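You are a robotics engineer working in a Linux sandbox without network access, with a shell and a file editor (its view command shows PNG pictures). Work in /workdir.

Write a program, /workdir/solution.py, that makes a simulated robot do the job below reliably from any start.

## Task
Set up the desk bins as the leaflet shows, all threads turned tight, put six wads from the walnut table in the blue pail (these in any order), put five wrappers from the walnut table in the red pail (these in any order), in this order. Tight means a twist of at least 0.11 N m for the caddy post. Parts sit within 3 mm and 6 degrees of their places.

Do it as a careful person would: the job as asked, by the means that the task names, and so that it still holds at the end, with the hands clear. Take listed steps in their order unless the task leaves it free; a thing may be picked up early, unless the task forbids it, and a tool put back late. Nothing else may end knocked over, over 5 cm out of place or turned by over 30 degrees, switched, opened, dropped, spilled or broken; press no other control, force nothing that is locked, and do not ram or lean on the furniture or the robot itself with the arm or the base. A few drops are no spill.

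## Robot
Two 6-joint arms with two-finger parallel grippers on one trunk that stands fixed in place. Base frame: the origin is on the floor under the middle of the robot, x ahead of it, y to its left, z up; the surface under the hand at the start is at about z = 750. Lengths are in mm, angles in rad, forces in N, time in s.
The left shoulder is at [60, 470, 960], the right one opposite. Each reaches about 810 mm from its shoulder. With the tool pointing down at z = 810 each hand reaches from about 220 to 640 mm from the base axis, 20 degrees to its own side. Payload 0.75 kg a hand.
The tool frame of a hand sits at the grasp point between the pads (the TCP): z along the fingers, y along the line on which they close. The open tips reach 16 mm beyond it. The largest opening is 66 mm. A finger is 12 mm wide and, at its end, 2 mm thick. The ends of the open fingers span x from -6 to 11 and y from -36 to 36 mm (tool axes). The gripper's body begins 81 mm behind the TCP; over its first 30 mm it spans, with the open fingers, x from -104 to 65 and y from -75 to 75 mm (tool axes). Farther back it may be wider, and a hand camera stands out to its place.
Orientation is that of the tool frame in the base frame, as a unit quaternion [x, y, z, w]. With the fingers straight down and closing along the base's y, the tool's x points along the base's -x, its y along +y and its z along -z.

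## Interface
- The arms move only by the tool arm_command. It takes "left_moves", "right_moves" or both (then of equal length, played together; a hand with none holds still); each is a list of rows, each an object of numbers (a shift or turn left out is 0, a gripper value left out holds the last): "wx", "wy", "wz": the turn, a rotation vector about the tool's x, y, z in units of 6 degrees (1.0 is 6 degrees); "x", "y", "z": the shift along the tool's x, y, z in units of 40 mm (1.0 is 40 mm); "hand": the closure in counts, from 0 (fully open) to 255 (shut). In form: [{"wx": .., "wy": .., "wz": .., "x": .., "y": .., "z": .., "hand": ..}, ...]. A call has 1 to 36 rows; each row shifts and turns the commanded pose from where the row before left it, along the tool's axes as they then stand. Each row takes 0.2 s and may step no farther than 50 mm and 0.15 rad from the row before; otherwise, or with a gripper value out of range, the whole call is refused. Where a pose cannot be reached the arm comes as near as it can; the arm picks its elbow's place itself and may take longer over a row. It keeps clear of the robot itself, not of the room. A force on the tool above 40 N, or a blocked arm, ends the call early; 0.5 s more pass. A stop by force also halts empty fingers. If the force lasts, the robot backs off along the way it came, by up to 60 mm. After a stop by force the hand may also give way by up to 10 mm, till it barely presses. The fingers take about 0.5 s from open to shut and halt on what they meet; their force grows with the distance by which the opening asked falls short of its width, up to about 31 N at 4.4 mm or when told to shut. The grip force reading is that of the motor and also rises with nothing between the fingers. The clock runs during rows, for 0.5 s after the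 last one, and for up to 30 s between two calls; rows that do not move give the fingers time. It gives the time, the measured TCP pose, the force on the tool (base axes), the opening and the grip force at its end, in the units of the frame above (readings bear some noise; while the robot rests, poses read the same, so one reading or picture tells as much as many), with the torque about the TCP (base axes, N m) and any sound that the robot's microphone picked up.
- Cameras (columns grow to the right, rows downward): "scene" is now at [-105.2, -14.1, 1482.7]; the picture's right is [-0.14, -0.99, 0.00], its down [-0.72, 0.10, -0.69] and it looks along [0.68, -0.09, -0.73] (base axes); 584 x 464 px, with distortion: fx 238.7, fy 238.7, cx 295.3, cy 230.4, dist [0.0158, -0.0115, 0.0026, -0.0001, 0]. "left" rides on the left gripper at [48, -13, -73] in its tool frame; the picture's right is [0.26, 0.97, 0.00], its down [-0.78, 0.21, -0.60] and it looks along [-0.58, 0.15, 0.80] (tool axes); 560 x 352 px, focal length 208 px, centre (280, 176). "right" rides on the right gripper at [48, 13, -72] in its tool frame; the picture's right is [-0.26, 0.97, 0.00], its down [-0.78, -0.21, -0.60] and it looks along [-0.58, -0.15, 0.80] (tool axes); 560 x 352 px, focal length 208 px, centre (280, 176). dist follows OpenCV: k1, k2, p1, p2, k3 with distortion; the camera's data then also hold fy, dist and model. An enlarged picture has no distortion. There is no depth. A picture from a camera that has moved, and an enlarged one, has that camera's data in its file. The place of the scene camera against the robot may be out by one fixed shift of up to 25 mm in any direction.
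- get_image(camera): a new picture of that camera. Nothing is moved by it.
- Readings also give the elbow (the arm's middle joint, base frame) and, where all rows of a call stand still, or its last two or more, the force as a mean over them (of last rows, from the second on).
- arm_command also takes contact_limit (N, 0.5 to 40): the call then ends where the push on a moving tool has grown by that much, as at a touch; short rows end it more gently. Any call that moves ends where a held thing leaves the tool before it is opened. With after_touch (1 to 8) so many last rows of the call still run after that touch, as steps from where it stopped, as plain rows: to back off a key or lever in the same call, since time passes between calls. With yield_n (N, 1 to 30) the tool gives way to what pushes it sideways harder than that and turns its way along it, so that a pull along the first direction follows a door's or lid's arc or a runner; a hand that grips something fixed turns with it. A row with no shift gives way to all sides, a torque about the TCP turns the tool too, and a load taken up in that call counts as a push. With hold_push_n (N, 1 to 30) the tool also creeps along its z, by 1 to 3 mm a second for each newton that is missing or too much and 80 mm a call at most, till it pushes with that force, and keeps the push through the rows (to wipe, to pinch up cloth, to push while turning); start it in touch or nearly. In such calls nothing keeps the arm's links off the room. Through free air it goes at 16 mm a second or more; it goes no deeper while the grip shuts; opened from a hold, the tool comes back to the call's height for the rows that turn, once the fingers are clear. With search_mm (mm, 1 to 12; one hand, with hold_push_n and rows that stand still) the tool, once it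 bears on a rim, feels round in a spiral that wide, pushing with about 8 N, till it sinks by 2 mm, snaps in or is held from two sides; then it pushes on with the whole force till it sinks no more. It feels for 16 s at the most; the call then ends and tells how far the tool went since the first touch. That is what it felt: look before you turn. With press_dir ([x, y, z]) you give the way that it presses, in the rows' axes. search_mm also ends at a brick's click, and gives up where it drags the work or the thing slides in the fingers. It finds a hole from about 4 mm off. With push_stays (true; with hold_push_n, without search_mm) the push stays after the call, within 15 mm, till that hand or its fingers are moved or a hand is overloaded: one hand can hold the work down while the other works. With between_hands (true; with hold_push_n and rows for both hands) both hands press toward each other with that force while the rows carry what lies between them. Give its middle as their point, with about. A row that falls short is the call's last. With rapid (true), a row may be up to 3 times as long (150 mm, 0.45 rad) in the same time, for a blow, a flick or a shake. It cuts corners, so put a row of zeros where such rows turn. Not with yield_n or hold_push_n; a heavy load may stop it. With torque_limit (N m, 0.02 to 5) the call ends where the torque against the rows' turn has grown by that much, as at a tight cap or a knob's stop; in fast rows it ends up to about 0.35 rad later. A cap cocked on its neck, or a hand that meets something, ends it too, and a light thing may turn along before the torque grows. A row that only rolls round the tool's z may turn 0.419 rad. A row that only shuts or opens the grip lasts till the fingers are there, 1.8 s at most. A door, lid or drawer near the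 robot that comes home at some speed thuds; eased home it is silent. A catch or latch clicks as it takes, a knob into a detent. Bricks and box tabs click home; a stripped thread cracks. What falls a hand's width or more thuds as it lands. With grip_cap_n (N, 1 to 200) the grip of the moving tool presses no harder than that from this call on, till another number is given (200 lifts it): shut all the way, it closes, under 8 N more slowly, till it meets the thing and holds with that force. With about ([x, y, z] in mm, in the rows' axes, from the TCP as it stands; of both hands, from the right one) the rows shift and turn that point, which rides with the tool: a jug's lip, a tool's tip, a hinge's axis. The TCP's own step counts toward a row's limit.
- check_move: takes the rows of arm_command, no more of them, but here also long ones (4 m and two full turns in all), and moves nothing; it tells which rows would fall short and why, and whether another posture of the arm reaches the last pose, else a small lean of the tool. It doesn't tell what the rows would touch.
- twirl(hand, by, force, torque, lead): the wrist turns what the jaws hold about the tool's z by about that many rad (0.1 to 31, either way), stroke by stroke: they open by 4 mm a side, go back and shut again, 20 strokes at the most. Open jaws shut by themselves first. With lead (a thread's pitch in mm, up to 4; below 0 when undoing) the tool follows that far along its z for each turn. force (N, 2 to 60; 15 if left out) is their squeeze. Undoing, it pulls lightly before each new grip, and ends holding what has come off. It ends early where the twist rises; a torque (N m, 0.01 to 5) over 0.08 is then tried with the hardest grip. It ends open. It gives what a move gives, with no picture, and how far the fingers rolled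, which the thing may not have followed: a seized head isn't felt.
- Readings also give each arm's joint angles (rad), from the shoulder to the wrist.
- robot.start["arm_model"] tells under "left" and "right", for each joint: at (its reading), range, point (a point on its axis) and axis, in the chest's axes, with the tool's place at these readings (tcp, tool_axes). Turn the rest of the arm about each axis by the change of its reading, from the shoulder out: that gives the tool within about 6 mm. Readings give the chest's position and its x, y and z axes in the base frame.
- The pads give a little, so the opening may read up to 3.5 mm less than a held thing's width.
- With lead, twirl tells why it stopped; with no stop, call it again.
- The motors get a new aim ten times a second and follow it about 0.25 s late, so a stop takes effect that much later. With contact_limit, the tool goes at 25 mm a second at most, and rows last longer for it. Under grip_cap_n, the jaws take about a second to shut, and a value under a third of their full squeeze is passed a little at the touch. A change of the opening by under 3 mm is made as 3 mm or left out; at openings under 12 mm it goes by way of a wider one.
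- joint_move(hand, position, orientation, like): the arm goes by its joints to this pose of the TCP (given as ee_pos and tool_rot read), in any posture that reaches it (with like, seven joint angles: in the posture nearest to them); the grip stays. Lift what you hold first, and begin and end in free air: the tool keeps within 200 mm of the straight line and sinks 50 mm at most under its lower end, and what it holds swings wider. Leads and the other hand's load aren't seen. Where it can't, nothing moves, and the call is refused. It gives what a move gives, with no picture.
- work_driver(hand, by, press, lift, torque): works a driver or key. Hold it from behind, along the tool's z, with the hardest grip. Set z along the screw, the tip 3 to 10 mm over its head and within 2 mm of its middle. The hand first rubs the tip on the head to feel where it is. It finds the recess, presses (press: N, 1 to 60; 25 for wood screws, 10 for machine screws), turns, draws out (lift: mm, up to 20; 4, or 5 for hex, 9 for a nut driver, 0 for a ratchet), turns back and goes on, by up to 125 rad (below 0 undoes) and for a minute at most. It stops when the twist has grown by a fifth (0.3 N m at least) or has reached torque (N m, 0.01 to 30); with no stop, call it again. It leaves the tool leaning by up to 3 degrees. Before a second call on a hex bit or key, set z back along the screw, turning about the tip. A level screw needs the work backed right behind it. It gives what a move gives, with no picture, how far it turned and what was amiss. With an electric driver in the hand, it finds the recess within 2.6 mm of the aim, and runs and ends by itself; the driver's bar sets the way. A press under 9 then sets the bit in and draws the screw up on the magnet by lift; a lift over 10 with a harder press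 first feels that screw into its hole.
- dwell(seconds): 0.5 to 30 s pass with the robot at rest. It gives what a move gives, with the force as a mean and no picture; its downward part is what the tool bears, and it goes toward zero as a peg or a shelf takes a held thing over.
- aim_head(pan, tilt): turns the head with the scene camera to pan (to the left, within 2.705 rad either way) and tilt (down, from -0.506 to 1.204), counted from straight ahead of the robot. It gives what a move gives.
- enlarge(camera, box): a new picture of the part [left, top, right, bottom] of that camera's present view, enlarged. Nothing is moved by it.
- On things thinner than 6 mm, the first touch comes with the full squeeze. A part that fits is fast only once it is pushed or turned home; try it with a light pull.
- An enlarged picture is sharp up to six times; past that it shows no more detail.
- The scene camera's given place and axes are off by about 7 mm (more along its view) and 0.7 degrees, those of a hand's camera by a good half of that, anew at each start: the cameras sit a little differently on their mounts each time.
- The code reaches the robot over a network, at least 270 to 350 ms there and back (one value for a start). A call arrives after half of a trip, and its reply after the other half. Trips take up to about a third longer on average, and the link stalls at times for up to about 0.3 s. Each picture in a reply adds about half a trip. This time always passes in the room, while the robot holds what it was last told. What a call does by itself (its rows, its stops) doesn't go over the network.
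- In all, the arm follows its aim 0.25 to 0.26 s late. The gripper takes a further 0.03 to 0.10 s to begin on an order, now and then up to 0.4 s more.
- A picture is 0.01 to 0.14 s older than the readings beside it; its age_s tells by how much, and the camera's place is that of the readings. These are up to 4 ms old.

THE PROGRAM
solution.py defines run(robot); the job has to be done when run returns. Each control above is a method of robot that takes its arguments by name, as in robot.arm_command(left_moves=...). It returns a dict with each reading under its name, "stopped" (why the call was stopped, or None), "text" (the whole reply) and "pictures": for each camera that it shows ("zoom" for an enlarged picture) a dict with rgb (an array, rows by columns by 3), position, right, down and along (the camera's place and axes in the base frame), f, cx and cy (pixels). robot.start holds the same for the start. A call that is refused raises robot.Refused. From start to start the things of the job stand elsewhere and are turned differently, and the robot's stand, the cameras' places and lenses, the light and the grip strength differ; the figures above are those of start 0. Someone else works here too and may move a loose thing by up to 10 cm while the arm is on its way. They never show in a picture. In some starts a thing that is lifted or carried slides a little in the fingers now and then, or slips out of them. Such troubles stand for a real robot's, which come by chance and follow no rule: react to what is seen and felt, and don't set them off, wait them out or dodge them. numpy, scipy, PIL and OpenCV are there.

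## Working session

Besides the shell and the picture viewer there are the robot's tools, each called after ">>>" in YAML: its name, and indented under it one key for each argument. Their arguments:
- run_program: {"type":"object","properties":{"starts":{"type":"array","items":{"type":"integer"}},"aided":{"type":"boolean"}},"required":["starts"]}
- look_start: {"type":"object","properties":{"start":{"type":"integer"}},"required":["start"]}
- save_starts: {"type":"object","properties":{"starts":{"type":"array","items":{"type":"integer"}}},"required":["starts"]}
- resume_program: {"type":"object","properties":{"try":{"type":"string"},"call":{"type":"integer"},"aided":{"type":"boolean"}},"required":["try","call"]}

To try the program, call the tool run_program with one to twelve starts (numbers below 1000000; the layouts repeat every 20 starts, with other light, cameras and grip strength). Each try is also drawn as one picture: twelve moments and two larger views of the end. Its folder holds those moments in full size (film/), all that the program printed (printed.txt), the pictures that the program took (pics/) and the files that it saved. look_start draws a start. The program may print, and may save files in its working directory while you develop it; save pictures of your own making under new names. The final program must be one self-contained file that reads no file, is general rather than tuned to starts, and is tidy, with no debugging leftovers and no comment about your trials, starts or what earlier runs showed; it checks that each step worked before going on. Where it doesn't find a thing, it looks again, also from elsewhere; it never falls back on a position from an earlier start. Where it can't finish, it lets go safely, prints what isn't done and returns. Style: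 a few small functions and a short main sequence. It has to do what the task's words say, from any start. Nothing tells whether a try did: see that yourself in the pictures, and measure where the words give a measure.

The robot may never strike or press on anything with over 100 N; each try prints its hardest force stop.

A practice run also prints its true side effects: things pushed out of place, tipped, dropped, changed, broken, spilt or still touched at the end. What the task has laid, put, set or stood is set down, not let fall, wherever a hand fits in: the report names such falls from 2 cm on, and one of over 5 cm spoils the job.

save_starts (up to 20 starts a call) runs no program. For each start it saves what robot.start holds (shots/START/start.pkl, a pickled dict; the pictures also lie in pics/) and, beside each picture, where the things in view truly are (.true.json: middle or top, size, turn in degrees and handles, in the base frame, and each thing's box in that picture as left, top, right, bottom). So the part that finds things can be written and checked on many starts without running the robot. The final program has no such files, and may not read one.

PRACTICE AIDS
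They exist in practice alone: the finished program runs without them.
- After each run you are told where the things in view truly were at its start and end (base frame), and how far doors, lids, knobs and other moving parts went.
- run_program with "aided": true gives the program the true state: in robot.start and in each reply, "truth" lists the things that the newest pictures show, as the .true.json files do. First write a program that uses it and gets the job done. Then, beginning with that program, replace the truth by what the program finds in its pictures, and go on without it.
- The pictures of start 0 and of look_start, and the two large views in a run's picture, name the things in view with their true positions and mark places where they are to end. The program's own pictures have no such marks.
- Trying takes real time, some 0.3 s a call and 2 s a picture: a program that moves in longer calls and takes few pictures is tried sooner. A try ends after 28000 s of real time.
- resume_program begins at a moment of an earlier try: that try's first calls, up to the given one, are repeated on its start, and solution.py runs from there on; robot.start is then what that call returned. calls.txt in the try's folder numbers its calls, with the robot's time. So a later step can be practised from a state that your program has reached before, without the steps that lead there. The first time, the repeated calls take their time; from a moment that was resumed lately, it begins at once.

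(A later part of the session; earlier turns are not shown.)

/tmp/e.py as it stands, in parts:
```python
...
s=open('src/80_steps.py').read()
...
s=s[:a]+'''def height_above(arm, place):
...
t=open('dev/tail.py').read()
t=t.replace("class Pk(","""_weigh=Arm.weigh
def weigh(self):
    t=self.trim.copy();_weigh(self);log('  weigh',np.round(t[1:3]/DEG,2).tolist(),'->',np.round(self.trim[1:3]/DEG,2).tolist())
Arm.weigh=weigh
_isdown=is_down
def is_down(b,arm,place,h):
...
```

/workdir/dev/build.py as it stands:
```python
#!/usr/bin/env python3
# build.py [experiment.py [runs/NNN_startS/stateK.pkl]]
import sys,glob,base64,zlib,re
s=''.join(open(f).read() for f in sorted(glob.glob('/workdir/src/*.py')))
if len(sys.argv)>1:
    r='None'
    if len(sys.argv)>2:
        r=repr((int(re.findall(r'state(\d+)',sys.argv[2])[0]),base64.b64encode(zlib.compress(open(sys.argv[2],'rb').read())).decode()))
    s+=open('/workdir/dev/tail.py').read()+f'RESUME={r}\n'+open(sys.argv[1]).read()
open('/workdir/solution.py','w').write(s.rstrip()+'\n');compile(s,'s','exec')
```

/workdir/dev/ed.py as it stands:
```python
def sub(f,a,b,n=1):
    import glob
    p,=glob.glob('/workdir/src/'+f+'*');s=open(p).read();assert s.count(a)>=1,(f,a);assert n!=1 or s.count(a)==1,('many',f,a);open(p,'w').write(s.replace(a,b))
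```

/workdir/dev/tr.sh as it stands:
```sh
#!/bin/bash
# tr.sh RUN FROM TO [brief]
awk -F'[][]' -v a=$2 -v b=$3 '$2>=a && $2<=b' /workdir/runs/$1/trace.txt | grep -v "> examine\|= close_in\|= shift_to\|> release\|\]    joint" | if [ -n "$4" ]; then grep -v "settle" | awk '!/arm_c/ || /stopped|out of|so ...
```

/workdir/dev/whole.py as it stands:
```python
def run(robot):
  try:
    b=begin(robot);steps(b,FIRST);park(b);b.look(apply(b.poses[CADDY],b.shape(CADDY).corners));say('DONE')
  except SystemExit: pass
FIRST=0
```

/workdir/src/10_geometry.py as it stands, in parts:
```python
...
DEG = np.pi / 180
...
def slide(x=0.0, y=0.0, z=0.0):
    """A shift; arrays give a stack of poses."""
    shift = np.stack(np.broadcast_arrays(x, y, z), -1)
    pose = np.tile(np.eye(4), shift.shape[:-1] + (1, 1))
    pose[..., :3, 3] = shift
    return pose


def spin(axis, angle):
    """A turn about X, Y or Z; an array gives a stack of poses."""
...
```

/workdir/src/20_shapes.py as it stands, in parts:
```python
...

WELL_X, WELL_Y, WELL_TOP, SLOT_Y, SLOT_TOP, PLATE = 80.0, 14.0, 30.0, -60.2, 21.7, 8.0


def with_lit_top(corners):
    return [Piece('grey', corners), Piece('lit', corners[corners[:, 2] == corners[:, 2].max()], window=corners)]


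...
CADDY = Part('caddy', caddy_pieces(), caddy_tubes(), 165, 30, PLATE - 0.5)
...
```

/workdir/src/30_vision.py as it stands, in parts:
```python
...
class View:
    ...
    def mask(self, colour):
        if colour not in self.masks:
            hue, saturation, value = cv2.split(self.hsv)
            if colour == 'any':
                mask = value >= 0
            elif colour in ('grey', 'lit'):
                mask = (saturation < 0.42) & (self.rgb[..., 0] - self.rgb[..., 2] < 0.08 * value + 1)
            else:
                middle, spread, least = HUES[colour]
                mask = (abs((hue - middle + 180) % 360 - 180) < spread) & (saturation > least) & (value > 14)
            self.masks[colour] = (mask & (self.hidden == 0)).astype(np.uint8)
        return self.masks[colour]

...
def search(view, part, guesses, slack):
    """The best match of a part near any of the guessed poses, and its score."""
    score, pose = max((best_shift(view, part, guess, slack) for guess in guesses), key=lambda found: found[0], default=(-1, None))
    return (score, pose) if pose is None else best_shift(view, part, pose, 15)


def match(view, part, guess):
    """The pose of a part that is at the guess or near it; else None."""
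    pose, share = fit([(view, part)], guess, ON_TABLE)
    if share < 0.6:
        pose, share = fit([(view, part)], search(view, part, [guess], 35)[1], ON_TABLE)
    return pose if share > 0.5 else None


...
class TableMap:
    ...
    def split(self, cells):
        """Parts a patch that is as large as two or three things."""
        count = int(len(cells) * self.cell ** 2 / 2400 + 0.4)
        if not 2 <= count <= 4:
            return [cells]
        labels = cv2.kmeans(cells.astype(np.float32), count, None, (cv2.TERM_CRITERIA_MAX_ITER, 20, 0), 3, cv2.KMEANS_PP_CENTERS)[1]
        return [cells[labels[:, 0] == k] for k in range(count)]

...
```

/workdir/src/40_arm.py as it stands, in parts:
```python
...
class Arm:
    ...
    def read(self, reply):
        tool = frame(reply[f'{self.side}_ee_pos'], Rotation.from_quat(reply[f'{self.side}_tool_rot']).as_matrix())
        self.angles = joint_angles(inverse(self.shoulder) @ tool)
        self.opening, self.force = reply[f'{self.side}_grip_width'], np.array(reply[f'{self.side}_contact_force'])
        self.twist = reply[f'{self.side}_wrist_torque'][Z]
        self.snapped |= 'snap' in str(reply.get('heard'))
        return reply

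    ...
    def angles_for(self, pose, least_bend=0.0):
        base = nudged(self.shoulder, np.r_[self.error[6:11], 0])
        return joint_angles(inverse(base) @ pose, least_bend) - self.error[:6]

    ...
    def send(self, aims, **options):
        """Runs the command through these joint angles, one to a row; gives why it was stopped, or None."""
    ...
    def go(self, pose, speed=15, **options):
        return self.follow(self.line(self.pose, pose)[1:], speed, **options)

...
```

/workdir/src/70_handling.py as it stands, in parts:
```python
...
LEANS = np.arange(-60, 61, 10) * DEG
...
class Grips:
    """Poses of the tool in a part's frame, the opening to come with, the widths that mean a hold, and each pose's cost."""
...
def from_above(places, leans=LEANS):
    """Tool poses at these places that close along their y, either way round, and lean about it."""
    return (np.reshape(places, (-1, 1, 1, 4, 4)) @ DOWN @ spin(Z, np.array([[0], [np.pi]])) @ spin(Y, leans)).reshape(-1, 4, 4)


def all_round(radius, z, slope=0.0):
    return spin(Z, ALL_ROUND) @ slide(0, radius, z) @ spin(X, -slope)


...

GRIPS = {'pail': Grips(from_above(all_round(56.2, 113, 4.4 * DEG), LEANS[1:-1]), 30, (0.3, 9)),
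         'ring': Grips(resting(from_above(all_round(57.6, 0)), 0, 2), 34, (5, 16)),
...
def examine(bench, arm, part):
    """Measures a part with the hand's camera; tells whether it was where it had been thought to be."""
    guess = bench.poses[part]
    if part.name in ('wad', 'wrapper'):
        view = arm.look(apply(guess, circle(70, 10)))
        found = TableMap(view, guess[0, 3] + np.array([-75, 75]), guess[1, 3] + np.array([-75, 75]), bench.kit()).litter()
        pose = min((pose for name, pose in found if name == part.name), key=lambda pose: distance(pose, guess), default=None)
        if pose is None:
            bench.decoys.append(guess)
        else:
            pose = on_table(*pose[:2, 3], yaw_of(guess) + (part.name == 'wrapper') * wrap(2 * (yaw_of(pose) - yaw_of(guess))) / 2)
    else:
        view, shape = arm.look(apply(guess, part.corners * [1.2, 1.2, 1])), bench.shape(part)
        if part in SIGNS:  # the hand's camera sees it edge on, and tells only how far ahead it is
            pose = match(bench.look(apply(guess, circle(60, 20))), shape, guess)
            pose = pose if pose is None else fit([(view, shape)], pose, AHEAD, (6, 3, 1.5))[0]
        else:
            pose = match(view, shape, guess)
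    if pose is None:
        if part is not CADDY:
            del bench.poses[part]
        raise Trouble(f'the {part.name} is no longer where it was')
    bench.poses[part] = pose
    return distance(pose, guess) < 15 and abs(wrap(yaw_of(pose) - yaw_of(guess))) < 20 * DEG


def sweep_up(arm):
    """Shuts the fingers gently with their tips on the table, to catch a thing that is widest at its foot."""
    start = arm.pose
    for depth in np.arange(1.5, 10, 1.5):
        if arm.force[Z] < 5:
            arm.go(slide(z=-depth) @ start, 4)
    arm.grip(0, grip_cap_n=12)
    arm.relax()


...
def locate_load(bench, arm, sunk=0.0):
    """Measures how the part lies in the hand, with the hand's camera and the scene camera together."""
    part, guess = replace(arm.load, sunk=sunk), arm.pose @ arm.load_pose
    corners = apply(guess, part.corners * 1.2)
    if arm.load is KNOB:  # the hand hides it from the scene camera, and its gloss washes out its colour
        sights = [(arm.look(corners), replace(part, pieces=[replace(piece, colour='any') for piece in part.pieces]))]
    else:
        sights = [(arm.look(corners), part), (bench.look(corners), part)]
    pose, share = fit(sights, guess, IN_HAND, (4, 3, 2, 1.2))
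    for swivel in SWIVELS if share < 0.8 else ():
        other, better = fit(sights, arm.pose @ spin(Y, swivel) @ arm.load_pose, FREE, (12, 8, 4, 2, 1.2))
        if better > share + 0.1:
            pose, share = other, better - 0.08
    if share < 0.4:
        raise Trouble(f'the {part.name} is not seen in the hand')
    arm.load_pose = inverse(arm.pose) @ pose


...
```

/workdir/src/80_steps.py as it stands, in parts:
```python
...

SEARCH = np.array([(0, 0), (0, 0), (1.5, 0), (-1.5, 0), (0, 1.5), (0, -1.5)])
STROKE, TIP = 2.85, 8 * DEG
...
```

```bash
cd /workdir && python3 - <<'E'
exec(open('dev/ed.py').read())
sub('30',"""            elif colour in ('grey', 'lit'):
                mask = (saturation < 0.42) & (self.rgb[..., 0] - self.rgb[..., 2] < 0.08 * value + 1)
""","""            elif colour in ('grey', 'lit'):  # no warmer than the robot's own black
                warmth = (self.rgb[..., 0] - self.rgb[..., 2] - 1) / (value + 0.01)
                mask = (saturation < 0.42) & (warmth < np.clip(np.median(np.r_[warmth[self.hidden > 0], 0]), 0.08, 0.3))
""")
sub('20',"""def with_lit_top(corners):""","""def in_any_colour(part):
    return replace(part, pieces=[replace(piece, colour='any') if piece.window is None else piece for piece in part.pieces])


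def with_lit_top(corners):""")
sub('70',"""replace(part, pieces=[replace(piece, colour='any') for piece in part.pieces]))]""","""in_any_colour(part))]""")
sub('70',"""            pose = match(view, shape, guess)
    if pose is None:""","""            pose = match(view, in_any_colour(shape) if bench.failures % 4 == 3 and part is not CADDY else shape, guess)
    if pose is None:""")
sub('70',"""GRIPS = {'pail': Grips(from_above(all_round(56.2, 113, 4.4 * DEG), LEANS[1:-1]), 30, (0.3, 9)),""",
"""ON_A_FLAT = spin(Z, 7.5 * DEG)  # a pail's wall has 24 flats, and it turns till one of them lies on the pads
GRIPS = {'pail': Grips(from_above(ON_A_FLAT @ all_round(56.2, 113, 4.4 * DEG), LEANS[1:-1]), 30, (0.3, 9)),""")
E
dev/tr.sh 057_start45 88 100 | grep -v "trim\|settle"; dev/tr.sh 057_start45 846 877| grep -v "trim\|settle\|fit"; dev/tr.sh 057_start47 920 932| grep -v "trim\|settle\|fit"
```

```text
[88] arm_c r n=16 p=[304. -21.5 838. ] F=[-2.5 -4.1 1.2] w=65.9 T=0.05 t=160.8
[89] = examine right wrapper -> True 0.0s
[90] arm_c r n=4 p=[307.9 -10.1 796.9] F=[-2.1 -4.2 1.6] w=65.9 T=0.03 t=163.0
[91] arm_c r n=4 {'contact_limit': 10} p=[309.2 -5.8 770.2] F=[-2.1 -3.1 2. ] w=65.9 T=0.05 t=165.0
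[92] arm_c r n=2 p=[309.8 -4.5 770.5] F=[-1. -0.1 1.7] w=65.9 T=0.05 t=166.2
[93] arm_c r n=2 p=[309.2 -6.1 767.8] F=[-1.6 -2.7 3.4] w=65.9 T=-0.02 t=167.4
[94] arm_c r n=2 p=[309.3 -5.9 767.8] F=[-4. -8.4 5.6] w=65.9 T=0.09 t=168.7
[95] arm_c r n=1 {'grip_cap_n': 12} p=[306.7 -1.1 769.3] F=[-1.2 -1.3 6.8] w=38.1 T=-0.01 t=171.9
[95] weigh [0.0, 0.0] -> [0.26, -0.48]
[96] arm_c r n=1 p=[307. -0.8 769.4] F=[ 0.1 -1.5 1.4] w=38.1 T=0.02 t=172.9
[97] arm_c r n=1 {'grip_cap_n': 20} p=[307.4 -0.3 769.4] F=[0.8 0.1 1.3] w=37.6 T=0.01 t=174.5
[98] arm_c r n=5 p=[309.6 2.5 786.4] F=[ 1.5 2.6 -2.6] w=0.0 T=0.04 t=176.8 stopped in row 5 (right hand): the held thing left the tool
[99] arm_c r n=1 p=[309.8 2.8 786.6] F=[2.2 2.5 0.3] w=16.0 T=0.05 t=178.0
[100] arm_c r n=4 p=[308.2 -6.9 825.9] F=[ 3. 5.1 -2.7] w=16.0 T=-0.07 t=179.6
[100] ! shift_to the wrapper has slipped out of the fingers
[100] ! clear_lane the wrapper has slipped out of the fingers
[100] ## trouble fetch_caddy : the wrapper has slipped out of the fingers
[100] checkpoint trouble 100
[100] > recover
[846] checkpoint check for stray wads 846
[846] STEP put wrapper 1 in the red pail
[846] > take_litter wrapper (right,left)
[846] > close_in right wrapper . <[ 0. 0. 19.6] y180.0 t10.0>
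[847] arm_c r n=1 p=[ 279.3 -519.2 1076.6] F=[1. 0.6 0.3] w=65.9 T=0.01 t=1404.3
[848] arm_c r n=18 p=[ 325.6 -427.6 838.9] F=[-0.1 -0.9 1.7] w=65.9 T=0.02 t=1408.7
[849] = examine right wrapper -> True 0.0s
[850] arm_c r n=4 p=[ 327.9 -431.2 798.3] F=[-1.7 -1.2 1.6] w=65.9 T=0.0 t=1410.9
[851] arm_c r n=5 {'contact_limit': 10} p=[ 323.5 -429.2 770.7] F=[0.4 0.7 0.8] w=65.9 T=0.02 t=1413.0
[852] arm_c r n=2 p=[ 323.1 -429.5 768.5] F=[-1.6 0.3 1.5] w=65.9 T=0.02 t=1414.3
[853] arm_c r n=1 p=[ 323.3 -429.5 768.2] F=[-4.1 -0.6 7.8] w=65.8 T=0.04 t=1415.3
[854] arm_c r n=1 {'grip_cap_n': 12} p=[ 324.2 -428.6 768. ] F=[-3.8 0.1 12.6] w=39.2 T=0.0 t=1419.5
[854] weigh [0.0, 0.0] -> [-0.01, 0.31]
[855] arm_c r n=1 p=[ 324.2 -428.5 768.1] F=[-0.2 -0.1 3.7] w=39.2 T=0.02 t=1420.5
[856] arm_c r n=1 {'grip_cap_n': 20} p=[ 324.1 -428.6 768.2] F=[-1.2 0.8 3.3] w=38.7 T=-0.08 t=1421.5
[857] arm_c r n=4 p=[ 326.5 -428.2 787.1] F=[-0.9 1. 2.9] w=0.0 T=-0.02 t=1424.0 stopped in row 4 (right hand): the held thing left the tool
[858] arm_c r n=1 p=[ 326.5 -428.2 787.2] F=[-1.8 -0.2 -0.6] w=16.0 T=-0.04 t=1425.2
[859] arm_c r n=4 p=[ 332.8 -432.2 831.5] F=[ 0.4 0.7 -2.7] w=16.0 T=-0.06 t=1426.8
[859] ! take_litter the wrapper has slipped out of the fingers
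[859] ## trouble bin_piece wrapper red pail : the wrapper has slipped out of the fingers
[859] checkpoint trouble 859
[859] > recover
[860] arm_c r n=20 p=[ 279.4 -518.1 1074.6] F=[ 1. -1.2 -1.7] w=16.0 T=-0.02 t=1431.6
[865] > take_litter wrapper (right,left)
[865] > close_in right wrapper . <[ 0. 0. 19.6] y180.0 t10.0>
[866] arm_c r n=1 p=[ 277.9 -519.4 1075.8] F=[-1.9 0.5 -2.9] w=65.9 T=0.01 t=1436.3
[867] arm_c r n=19 p=[ 319. -429.1 838.2] F=[ 0.2 -0.5 1.4] w=65.9 T=0.03 t=1441.0
[868] = examine right wrapper -> True 0.0s
[869] arm_c r n=4 p=[ 321.5 -431.4 797.6] F=[-0.3 -0.2 1.3] w=65.9 T=0.03 t=1443.1
[870] arm_c r n=4 {'contact_limit': 10} p=[ 316.1 -430.5 769.4] F=[1.2 0.4 1.2] w=65.9 T=0.01 t=1445.1
[871] arm_c r n=2 p=[ 315.4 -430.5 768. ] F=[-4. -0.8 9.4] w=65.8 T=0.04 t=1446.4
[872] arm_c r n=1 {'grip_cap_n': 12} p=[ 316.2 -430.3 767.9] F=[-3.2 1.4 10.6] w=39.0 T=0.02 t=1450.2
[872] weigh [0.0, 0.0] -> [0.09, 0.26]
[873] arm_c r n=1 p=[ 316.2 -430.2 768. ] F=[-1.8 0.4 6.7] w=39.0 T=0.0 t=1451.2
[874] arm_c r n=1 {'grip_cap_n': 20} p=[ 316.3 -430.2 768. ] F=[-1.3 0. 4. ] w=38.7 T=0.0 t=1452.2
[875] arm_c r n=4 p=[ 317.9 -430.3 785.3] F=[0.2 0. 1.5] w=11.5 T=-0.01 t=1454.3 stopped in row 4 (right hand): the held thing left the tool
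[876] arm_c r n=1 p=[ 319.5 -429.6 787.1] F=[-0.9 0.8 -0.3] w=28.0 T=-0.04 t=1456.4
[877] arm_c r n=4 p=[ 325.1 -433.5 831.3] F=[-0.8 0.7 -2.5] w=28.0 T=-0.03 t=1458.1
[877] ! take_litter the wrapper has slipped out of the fingers
[877] ## trouble bin_piece wrapper red pail : the wrapper has slipped out of the fingers
[877] checkpoint trouble 877
[877] > recover
[920] arm_c r n=4 {'contact_limit': 10} p=[ 689.1 -320.4 781.1] F=[ 0. -0.2 2. ] w=66.0 T=-0.05 t=1542.2
[921] arm_c r n=3 p=[ 690. -319.3 781.8] F=[-9.5 -2.9 1.7] w=66.0 T=0.07 t=1543.6
[922] arm_c r n=2 p=[ 688.6 -319.8 777.7] F=[0.3 1.5 2.6] w=66.0 T=-0.06 t=1544.8
[923] arm_c r n=2 p=[ 689.3 -319.9 781.2] F=[-10.4 -3.1 2.9] w=66.0 T=-0.03 t=1546.0
[924] arm_c r n=3 p=[ 692. -319.2 784.6] F=[-2. -1.6 3.5] w=66.0 T=-0.02 t=1547.4
[925] arm_c r n=5 p=[ 687. -320.6 771.5] F=[-10. -4.3 1.8] w=66.0 T=0.05 t=1549.3
[926] arm_c r n=2 p=[ 688.1 -319.9 776. ] F=[-11.3 -5.7 2.9] w=66.0 T=0.03 t=1550.5
[927] arm_c r n=1 {'grip_cap_n': 12} p=[ 691.1 -318.9 782.7] F=[-4.6 -1.4 4.1] w=0.7 T=-0.09 t=1555.5
[927] weigh [0.12, -0.0] -> [1.45, -0.57]
[928] arm_c r n=1 p=[ 692.4 -318.3 785.9] F=[-0.5 0.4 2.8] w=0.7 T=-0.04 t=1556.7
[929] arm_c r n=1 {'grip_cap_n': 20} p=[ 691.7 -318.6 784.4] F=[ 0.5 -0.1 2.1] w=0.7 T=-0.07 t=1557.7
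[929] weigh [1.45, -0.57] -> [1.26, -0.71]
[930] arm_c r n=1 p=[ 691.4 -318.2 781.5] F=[3.2 1.4 0.8] w=0.7 T=-0.03 t=1558.7
[931] arm_c r n=1 p=[ 691.4 -318. 783.9] F=[-0.6 -0.1 1.6] w=66.0 T=-0.03 t=1560.1
[932] arm_c r n=4 p=[ 673.3 -302. 805.1] F=[11.8 5.3 -2.3] w=66.0 T=0.03 t=1561.8
[932] ! close_in the fingers missed the wrapper
[932] ! take_litter the fingers missed the wrapper
[932] ## trouble bin_piece wrapper red pail : the fingers missed the wrapper
[932] checkpoint trouble 932
[932] > recover
```

```bash
cd /workdir && cat > dev/wr.py <<'E'
import sys,re,glob
for f in sorted(sum((glob.glob(f'runs/{a}*/trace.txt') for a in sys.argv[2:]),[])):
    L=open(f).read().split('\n')
    for i,l in enumerate(L):
        if '> close_in' in l and sys.argv[1] in l:
            out=[f.split('/')[1][-2:],l.split(']')[0][1:],l.split()[3][0],re.search(r't([\d.]+)>',l).group(1)]
            seq=[]
            for m in L[i+1:i+40]:
                if '> close_in' in m: break
                if 'arm_c' in m:
                    p=re.search(r'p=\[(.*?)\]',m).group(1).split();F=re.search(r'F=\[(.*?)\]',m).group(1).split();w=re.search(r'w=([\d.]+)',m).group(1)
                    seq.append((m,p,F,w))
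            k=[j for j,s in enumerate(seq) if "'grip_cap_n': 12" in s[0]]
            if not k or k[0]+3>=len(seq): continue
            k=k[0]
            out+=[f"xy {float(seq[k][1][0]):.0f},{float(seq[k][1][1]):.0f} z",' '.join(s[1][2] for s in seq[k-1:k+3]),'F',' '.join(s[2][2] for s in seq[k-1:k+3]),'w',seq[k][3],seq[k+2][3],seq[k+3][3],'SLIP' if any('left the tool' in s[0] for s in seq[k:]) else '']
            print(*out)
E
python3 dev/wr.py wrapper 057
```

```text
44 64 r 0.0 xy 283,-216 z 765.7 765.6 765.7 765.7 F 5.8 5.5 1.5 4.3 w 38.6 38.4 38.4 
44 80 r 20.0 xy 297,126 z 767.5 767.3 767.2 767.2 F 7.3 4.1 4.8 1.9 w 36.8 36.3 36.3 
44 94 r 0.0 xy 391,-113 z 765.6 765.6 765.7 765.8 F 10.3 12.4 1.2 -0.8 w 39.6 39.1 39.1 
45 85 r 10.0 xy 307,-1 z 767.8 769.3 769.4 769.4 F 5.6 6.8 1.4 1.3 w 38.1 37.6 0.0 SLIP
45 106 r 10.0 xy 296,7 z 766.8 766.7 766.6 766.7 F 9.8 9.1 4.2 3.8 w 39.8 39.5 39.5 
45 846 r 10.0 xy 324,-429 z 768.2 768. 768.1 768.2 F 7.8 12.6 3.7 3.3 w 39.2 38.7 0.0 SLIP
45 865 r 10.0 xy 316,-430 z 768. 767.9 768. 768. F 9.4 10.6 6.7 4. w 39.0 38.7 11.5 SLIP
45 883 r 10.0 xy 302,-424 z 767.1 766.8 766.9 766.9 F 8.5 11.7 6.9 3. w 39.7 39.4 39.4 
45 901 r 40.0 xy 712,-220 z 768.3 768.2 767.8 767.8 F 5.1 4.4 1. 3.2 w 37.6 37.4 37.4 
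45 918 l 0.0 xy 369,331 z 765.9 765.8 765.8 766. F 15.6 17.8 4.2 2.5 w 37.6 33.8 33.4 
45 936 l 0.0 xy 460,367 z 766.1 765.9 766. 766.2 F 5.4 10.2 1. -0.4 w 37.0 36.2 36.2 
45 954 l 20.0 xy 646,229 z 766.2 766.2 766.2 766.3 F 5.9 6.8 3.8 3.3 w 38.6 38.4 38.4 
46 82 r 0.0 xy 386,-83 z 767. 766.9 766.9 766.9 F 7.5 7.7 2. -0.4 w 40.5 39.4 39.4 
46 100 l 0.0 xy 352,122 z 766.9 766.8 767. 767.1 F 5.9 7.2 0.5 0.6 w 36.1 35.6 35.6 
46 818 r 10.0 xy 318,-433 z 767.1 767.1 767.1 767.2 F 6.5 7.8 6.5 1.1 w 37.2 36.7 36.7 
46 835 r 0.0 xy 373,-345 z 766.4 766.2 766.2 766.4 F 5.9 8. 6.2 1.6 w 39.6 39.4 39.4 
46 853 r 0.0 xy 537,-310 z 766.5 766.6 766.5 766.6 F 5.9 7.1 0.3 0. w 38.5 38.3 38.3 
46 869 l 0.0 xy 435,325 z 765.8 765.9 766. 766.1 F 13.6 9. 3.9 3.8 w 36.3 35.9 35.9 
46 889 l 0.0 xy 467,250 z 766.1 766. 766.5 766.8 F 9. 8.7 -0.5 0.2 w 35.6 33.2 33.2 
47 68 r 10.0 xy 350,-139 z 768.4 768.3 768.3 768.4 F 5.4 6.2 2. 1.7 w 36.7 36.5 36.5 
47 118 r 10.0 xy 457,-160 z 768.1 768.1 768.2 768.2 F 9.5 9.9 2.1 -0.3 w 38.9 38.6 38.6 
47 883 r 10.0 xy 317,-568 z 766.5 766.7 766.7 766.9 F 6.3 7.6 7. 0.5 w 38.9 38.6 38.6 
47 900 r 10.0 xy 312,-371 z 766.4 766.3 766.3 766.4 F 12.4 13.3 2.5 0.3 w 36.7 36.5 36.5 
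47 916 r 30.0 xy 691,-319 z 776. 782.7 785.9 784.4 F 2.9 4.1 2.8 2.1 w 0.7 0.7 0.7 
47 938 r 30.0 xy 707,-339 z 766.7 766.5 766.5 766.4 F 6.6 4.1 3.8 5.7 w 38.4 38.2 38.2 
47 959 l 0.0 xy 561,455 z 766.7 766.5 766.5 766.6 F 5.9 6.9 3.4 -0.6 w 36.5 36.0 36.0 
47 982 l 0.0 xy 543,283 z 766.4 766.1 766.1 766.1 F 7.2 9.7 0. -1.3 w 35.8 33.4 33.4 
```

```bash
cd /workdir && dev/tr.sh 057_start46 644 697 | grep -v "trim" | cut -c1-170
```

```text
[644] arm_c r n=15 p=[ 281.2 -520.1 1075.6] F=[ 0. -0.6 -3.3] w=12.8 T=0.0 t=1087.8
[646] arm_c l n=9 p=[276.2 132.6 825.5] F=[-2.6 1. 2.3] w=2.9 T=-0.01 t=1091.6
[648] fit blue sign <[276.5 93.5 792.9] y-94.2 t8.2> d [ 0.8 0.6 -0.1 -0.2 -0.2 0.4] share 0.60
[648] fit blue sign <[276.6 93.5 792.9] y-94.1 t8.3> d [-0.7 0.4 0.3 -0.2 -0.3 0.4] share 0.60
[648] fit blue sign <[277.3 93.8 798.2] y-94.9 t11.9> d [ 0.7 7.8 -1.8 9.6 -6.5 1.4] share 0.46
[648] fit blue sign <[276.6 93.5 792.9] y-94.1 t8.3> d [ -1.4 -8.1 6.1 -12.2 0.6 0.2] share 0.60
[648] fit blue sign <[276.9 56.2 824.2] y-118.3 t55.1> d [ 0.9 -24.1 14.7 -21.1 -16.2 -4. ] share 0.39
[648] fit blue sign <[280.2 115.2 777.5] y-84.3 t44.6> d [ 1.3 3.4 -5.2 27.6 2.1 10.6] share 0.33
[650] fit caddy <[339.8 1.2 750. ] y-94.5 t0.0> d [-0.2 -0.2 0. 0. 0. -0.2] share 0.67
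[651] arm_c l n=2 p=[289.2 120.3 815.3] F=[-1.6 1.3 1.8] w=2.9 T=0.01 t=1095.3
[652] arm_c l n=11 p=[288.4 119.8 815.7] F=[ 0.8 -0.5 -0.5] w=2.9 T=-0.02 t=1098.4
[653] arm_c l n=11 p=[288.7 121.3 815.4] F=[ 0.7 -0.8 -0.7] w=2.9 T=0.01 t=1101.4
[654] arm_c l n=11 p=[287.2 121.4 815.3] F=[-0.2 0.1 0.7] w=2.9 T=0.05 t=1104.5
[654] settle [ 1.5 -0.5 0.3 0.2 -0.5 -0.1] -> [-0.5 0.6 0.4 -0.2 -0. -0.1] 3
[655] arm_c l n=4 p=[288.4 118. 809.3] F=[-4. 5.6 12.7] w=2.9 T=0.02 t=1106.1
[656] arm_c l n=3 p=[288.6 117.9 809.1] F=[-1.7 -0.3 14.8] w=2.9 T=0.06 t=1107.6
[658] fit blue sign <[287.7 78.7 776.2] y-95.0 t8.4> d [ 0.5 0.5 -1.3 0.6 -0.1 -0.8] share 1.00
[658] is_down blue sign False 13.6<12.2 [ 1.7 -3.1 13.3 -0.4 -0.1 -0.5] w 2.9
[659] arm_c l n=5 p=[286.9 120.6 814.2] F=[ 2.2 -1.4 0.3] w=2.9 T=-0.03 t=1110.5
[660] arm_c l n=4 p=[277.5 133.1 824.5] F=[ 1.4 -2.1 0.3] w=2.9 T=0.07 t=1112.2
[662] fit blue sign <[276.2 95.3 791.7] y-95.1 t6.7> d [ 0.5 1.4 -0. 1. -0.4 -0.3] share 0.55
[662] fit blue sign <[276.9 96.4 790.8] y-94.0 t4.3> d [ 0.6 2. -0.6 3.5 -0.4 0.8] share 0.63
[662] fit blue sign <[276.8 96.5 791.2] y-94.1 t3.9> d [ 1.2 9.3 -7.6 15.8 -1.5 0.8] share 0.61
[662] fit blue sign <[276.9 96.4 790.8] y-94.0 t4.3> d [-0.1 -6.5 5.1 -8.5 0.4 0.7] share 0.63
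[662] fit blue sign <[283.6 82.8 811.3] y-94.5 t40.4> d [ 8.5 1.4 3.2 -3.9 -16.8 12. ] share 0.25
[662] fit blue sign <[280.7 118. 779.9] y-83.7 t48.4> d [ 2.9 4.8 -1.8 31.2 -1.2 9.5] share 0.35
[664] fit caddy <[340. 1.2 750. ] y-94.4 t0.0> d [ 0.1 -0. -0. -0. 0. 0.1] share 0.68
[665] arm_c l n=2 p=[286.9 121.2 813.7] F=[-2. 2.1 3.2] w=2.9 T=-0.03 t=1115.9
[665] settle [-0.5 0.4 -0.6 0.3 -0.1 0.1] -> [-0.5 0.4 -0.6 0.3 -0.1 0.1] 0
[666] arm_c l n=4 p=[287.9 118.7 808.1] F=[-4. 3.8 13.3] w=2.9 T=0.02 t=1117.5
[667] arm_c l n=3 p=[288.3 118.1 807.8] F=[-0.3 1.2 14.6] w=2.9 T=0.02 t=1119.0
[669] fit blue sign <[287.2 78.1 776.3] y-95.3 t8.4> d [ 0.3 -0.3 -0.6 0.6 -0.2 -0.9] share 0.96
[669] is_down blue sign False 13.6<12.2 [ 1.3 -3.5 13.4 -0.4 -0.1 -0.9] w 2.9
[670] arm_c l n=5 p=[287. 121.4 813.5] F=[ 2.2 -1. 0.3] w=2.9 T=-0.05 t=1121.9
[671] arm_c l n=4 p=[276.9 133.3 823.4] F=[ 1.9 -2.1 0. ] w=2.9 T=0.07 t=1123.6
[673] fit blue sign <[275.8 94.9 792.7] y-95.2 t7.3> d [ 0.4 1.7 0.9 0.5 -0.4 -0.4] share 0.54
[673] fit blue sign <[277. 97.6 790.5] y-92.5 t2.3> d [ 1.1 3.7 -1.5 5.6 -0.2 2.1] share 0.66
[673] fit blue sign <[277.1 97.6 790.5] y-92.5 t2.3> d [ 1.5 10.7 -9.1 17.7 -0.6 2.2] share 0.66
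[673] fit blue sign <[277.1 97.6 790.5] y-92.5 t2.3> d [ 0.7 -4.7 4.3 -6.4 0.1 2.1] share 0.66
[673] fit blue sign <[283.9 77. 811. ] y-97.3 t47.0> d [ 8.7 -4.3 1.9 -11.5 -14.8 10.2] share 0.28
[673] fit blue sign <[273.4 113.8 783.7] y-95.8 t31.8> d [-3.4 1.4 1.7 14.1 6.9 2.5] share 0.22
[675] fit caddy <[340. 1.1 750. ] y-94.4 t0.0> d [ 0.1 -0.1 0. 0. 0. -0.1] share 0.71
[676] arm_c l n=2 p=[288.9 121.7 811.7] F=[-2. 0.1 2.8] w=2.9 T=0.03 t=1127.3
[676] settle [ 0. 0.4 -0.5 0.2 -0.1 0. ] -> [ 0. 0.4 -0.5 0.2 -0.1 0. ] 0
[677] arm_c l n=3 p=[290.3 118.8 806.5] F=[-3.6 5.3 13.2] w=2.9 T=0.0 t=1128.8
[678] arm_c l n=3 p=[290.7 118.3 806.3] F=[ 1.2 -0.5 14.1] w=2.9 T=-0.02 t=1130.2
[680] fit blue sign <[289.6 78.9 777.5] y-95.3 t8.3> d [ 0.1 0.8 0.2 0.5 -0.1 -0.7] share 0.93
[680] is_down blue sign False 14.9<12.2 [ 2.1 -2.7 14.7 -0.3 -0.3 -0.8] w 2.9
[681] arm_c l n=5 p=[289.2 121.1 810.4] F=[ 1.6 -1.2 0.1] w=2.9 T=-0.11 t=1133.2
[682] arm_c l n=4 p=[279.4 133.2 820.6] F=[ 2.4 -2. 0.2] w=2.9 T=0.03 t=1134.8
[684] fit blue sign <[278.7 94.8 791.1] y-94.4 t7.1> d [ 0.7 1.2 -0.7 0.8 -0.4 0.2] share 0.77
[684] fit blue sign <[279. 95.4 790.6] y-93.8 t5.7> d [ 0.6 1. -1.1 2.2 -0.4 0.8] share 0.77
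[684] fit blue sign <[279. 95.4 790.6] y-93.8 t5.7> d [ 1.1 7.6 -8.5 14.2 -1.2 0.9] share 0.77
[684] fit blue sign <[279. 95.4 790.6] y-93.8 t5.7> d [ 0. -6.9 4.8 -9.8 0.4 0.7] share 0.78
[684] fit blue sign <[286.1 80.6 802.2] y-94.5 t54.0> d [ 8.6 -2.1 -6.3 -20.4 -8.5 9.6] share 0.34
[684] fit blue sign <[284.4 111.4 784.8] y-81.0 t30.1> d [ 4.6 -0.7 3.3 7.2 -17.5 6.8] share 0.30
[686] fit caddy <[340.1 1. 750. ] y-94.5 t0.0> d [ 0. -0.1 0. 0. 0. -0.1] share 0.64
[687] arm_c l n=2 p=[286.4 121.5 810.3] F=[-1.4 1.2 2.6] w=2.9 T=-0.07 t=1138.5
[687] settle [ 0.4 0.2 -1.2 0.2 -0. -0.1] -> [ 0.4 0.2 -1.2 0.2 -0. -0.1] 0
[688] arm_c l n=4 p=[285.7 120.8 799.2] F=[-1.9 0.7 2.4] w=2.9 T=-0.02 t=1140.2
[689] arm_c l n=1 p=[285.4 121.3 798.4] F=[ 1.8 -1.2 -0.8] w=2.9 T=0.0 t=1141.3
[691] fit blue sign <[284.7 82. 769.5] y-95.0 t7.5> d [ 0.6 0.3 -0.1 0.3 -0. -0.3] share 0.91
[691] is_down blue sign True 6.9<12.2 [ 0. 0.4 6.6 0.5 0.1 -0.5] w 2.9
[691] = put_in left <[285.9 81.8 762.9] y-94.3 t8.0> 13.70 -> <[284.7 81.6 762.9] y-94.5 t8.0> 2.0s
[692] arm_c l n=4 p=[284.6 124.8 799.5] F=[ 2.4 -6. 0.4] w=2.9 T=0.02 t=1144.0
[693] arm_c l n=4 p=[284.8 120.7 799.4] F=[ 3.3 -5.6 -0.4] w=2.9 T=-0.03 t=1145.8
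[693] = hook_in left <[286. 85.7 758. ] y-94.3 t0.0> 13.70 -> <[284.8 85.5 758. ] y-94.5 t0.0> 2.0s
[694] arm_c l n=4 p=[286.2 120.1 793.5] F=[-4.2 4.5 7.8] w=2.9 T=-0.08 t=1147.5
[695] arm_c l n=2 p=[286. 119.9 793.4] F=[-0.9 -0.6 3.3] w=2.9 T=0.08 t=1148.8
[697] fit blue sign <[285.1 85.2 760.6] y-94.7 t0.3> d [ 0.5 0.8 0.4 0.1 0. -0.1] share 0.89
[697] is_down blue sign True 2.7<9.0 [ 0.3 -0.3 2.6 -0.2 0.1 -0.2] w 2.9
[697] weigh [0.13, 0.07] -> [-0.27, 0.37]
```

```bash
cd /workdir && python3 - <<'E'
exec(open('dev/ed.py').read())
sub('70',"""    start = arm.pose
    for depth in np.arange(1.5, 10, 1.5):
        if arm.force[Z] < 5:
            arm.go(slide(z=-depth) @ start, 4)
""","""    step = arm.angles_for(slide(z=-2) @ arm.pose) - arm.angles
    for _ in range(10):
        if arm.force[Z] < 5.5:
            arm.send([arm.aim + step])
""")
sub('80',"[(0, 0), (0, 0), (1.5, 0), (-1.5, 0), (0, 1.5), (0, -1.5)]","[(0, 0), (-1.3, 0), (1.3, 0), (0, -1.5), (0, 1.5), (0, 0)]")
sub('20',"30.0, -60.2, 21.7","30.0, -60.5, 21.7")
E
python3 dev/build.py dev/whole.py
```

```text
(no output)
```

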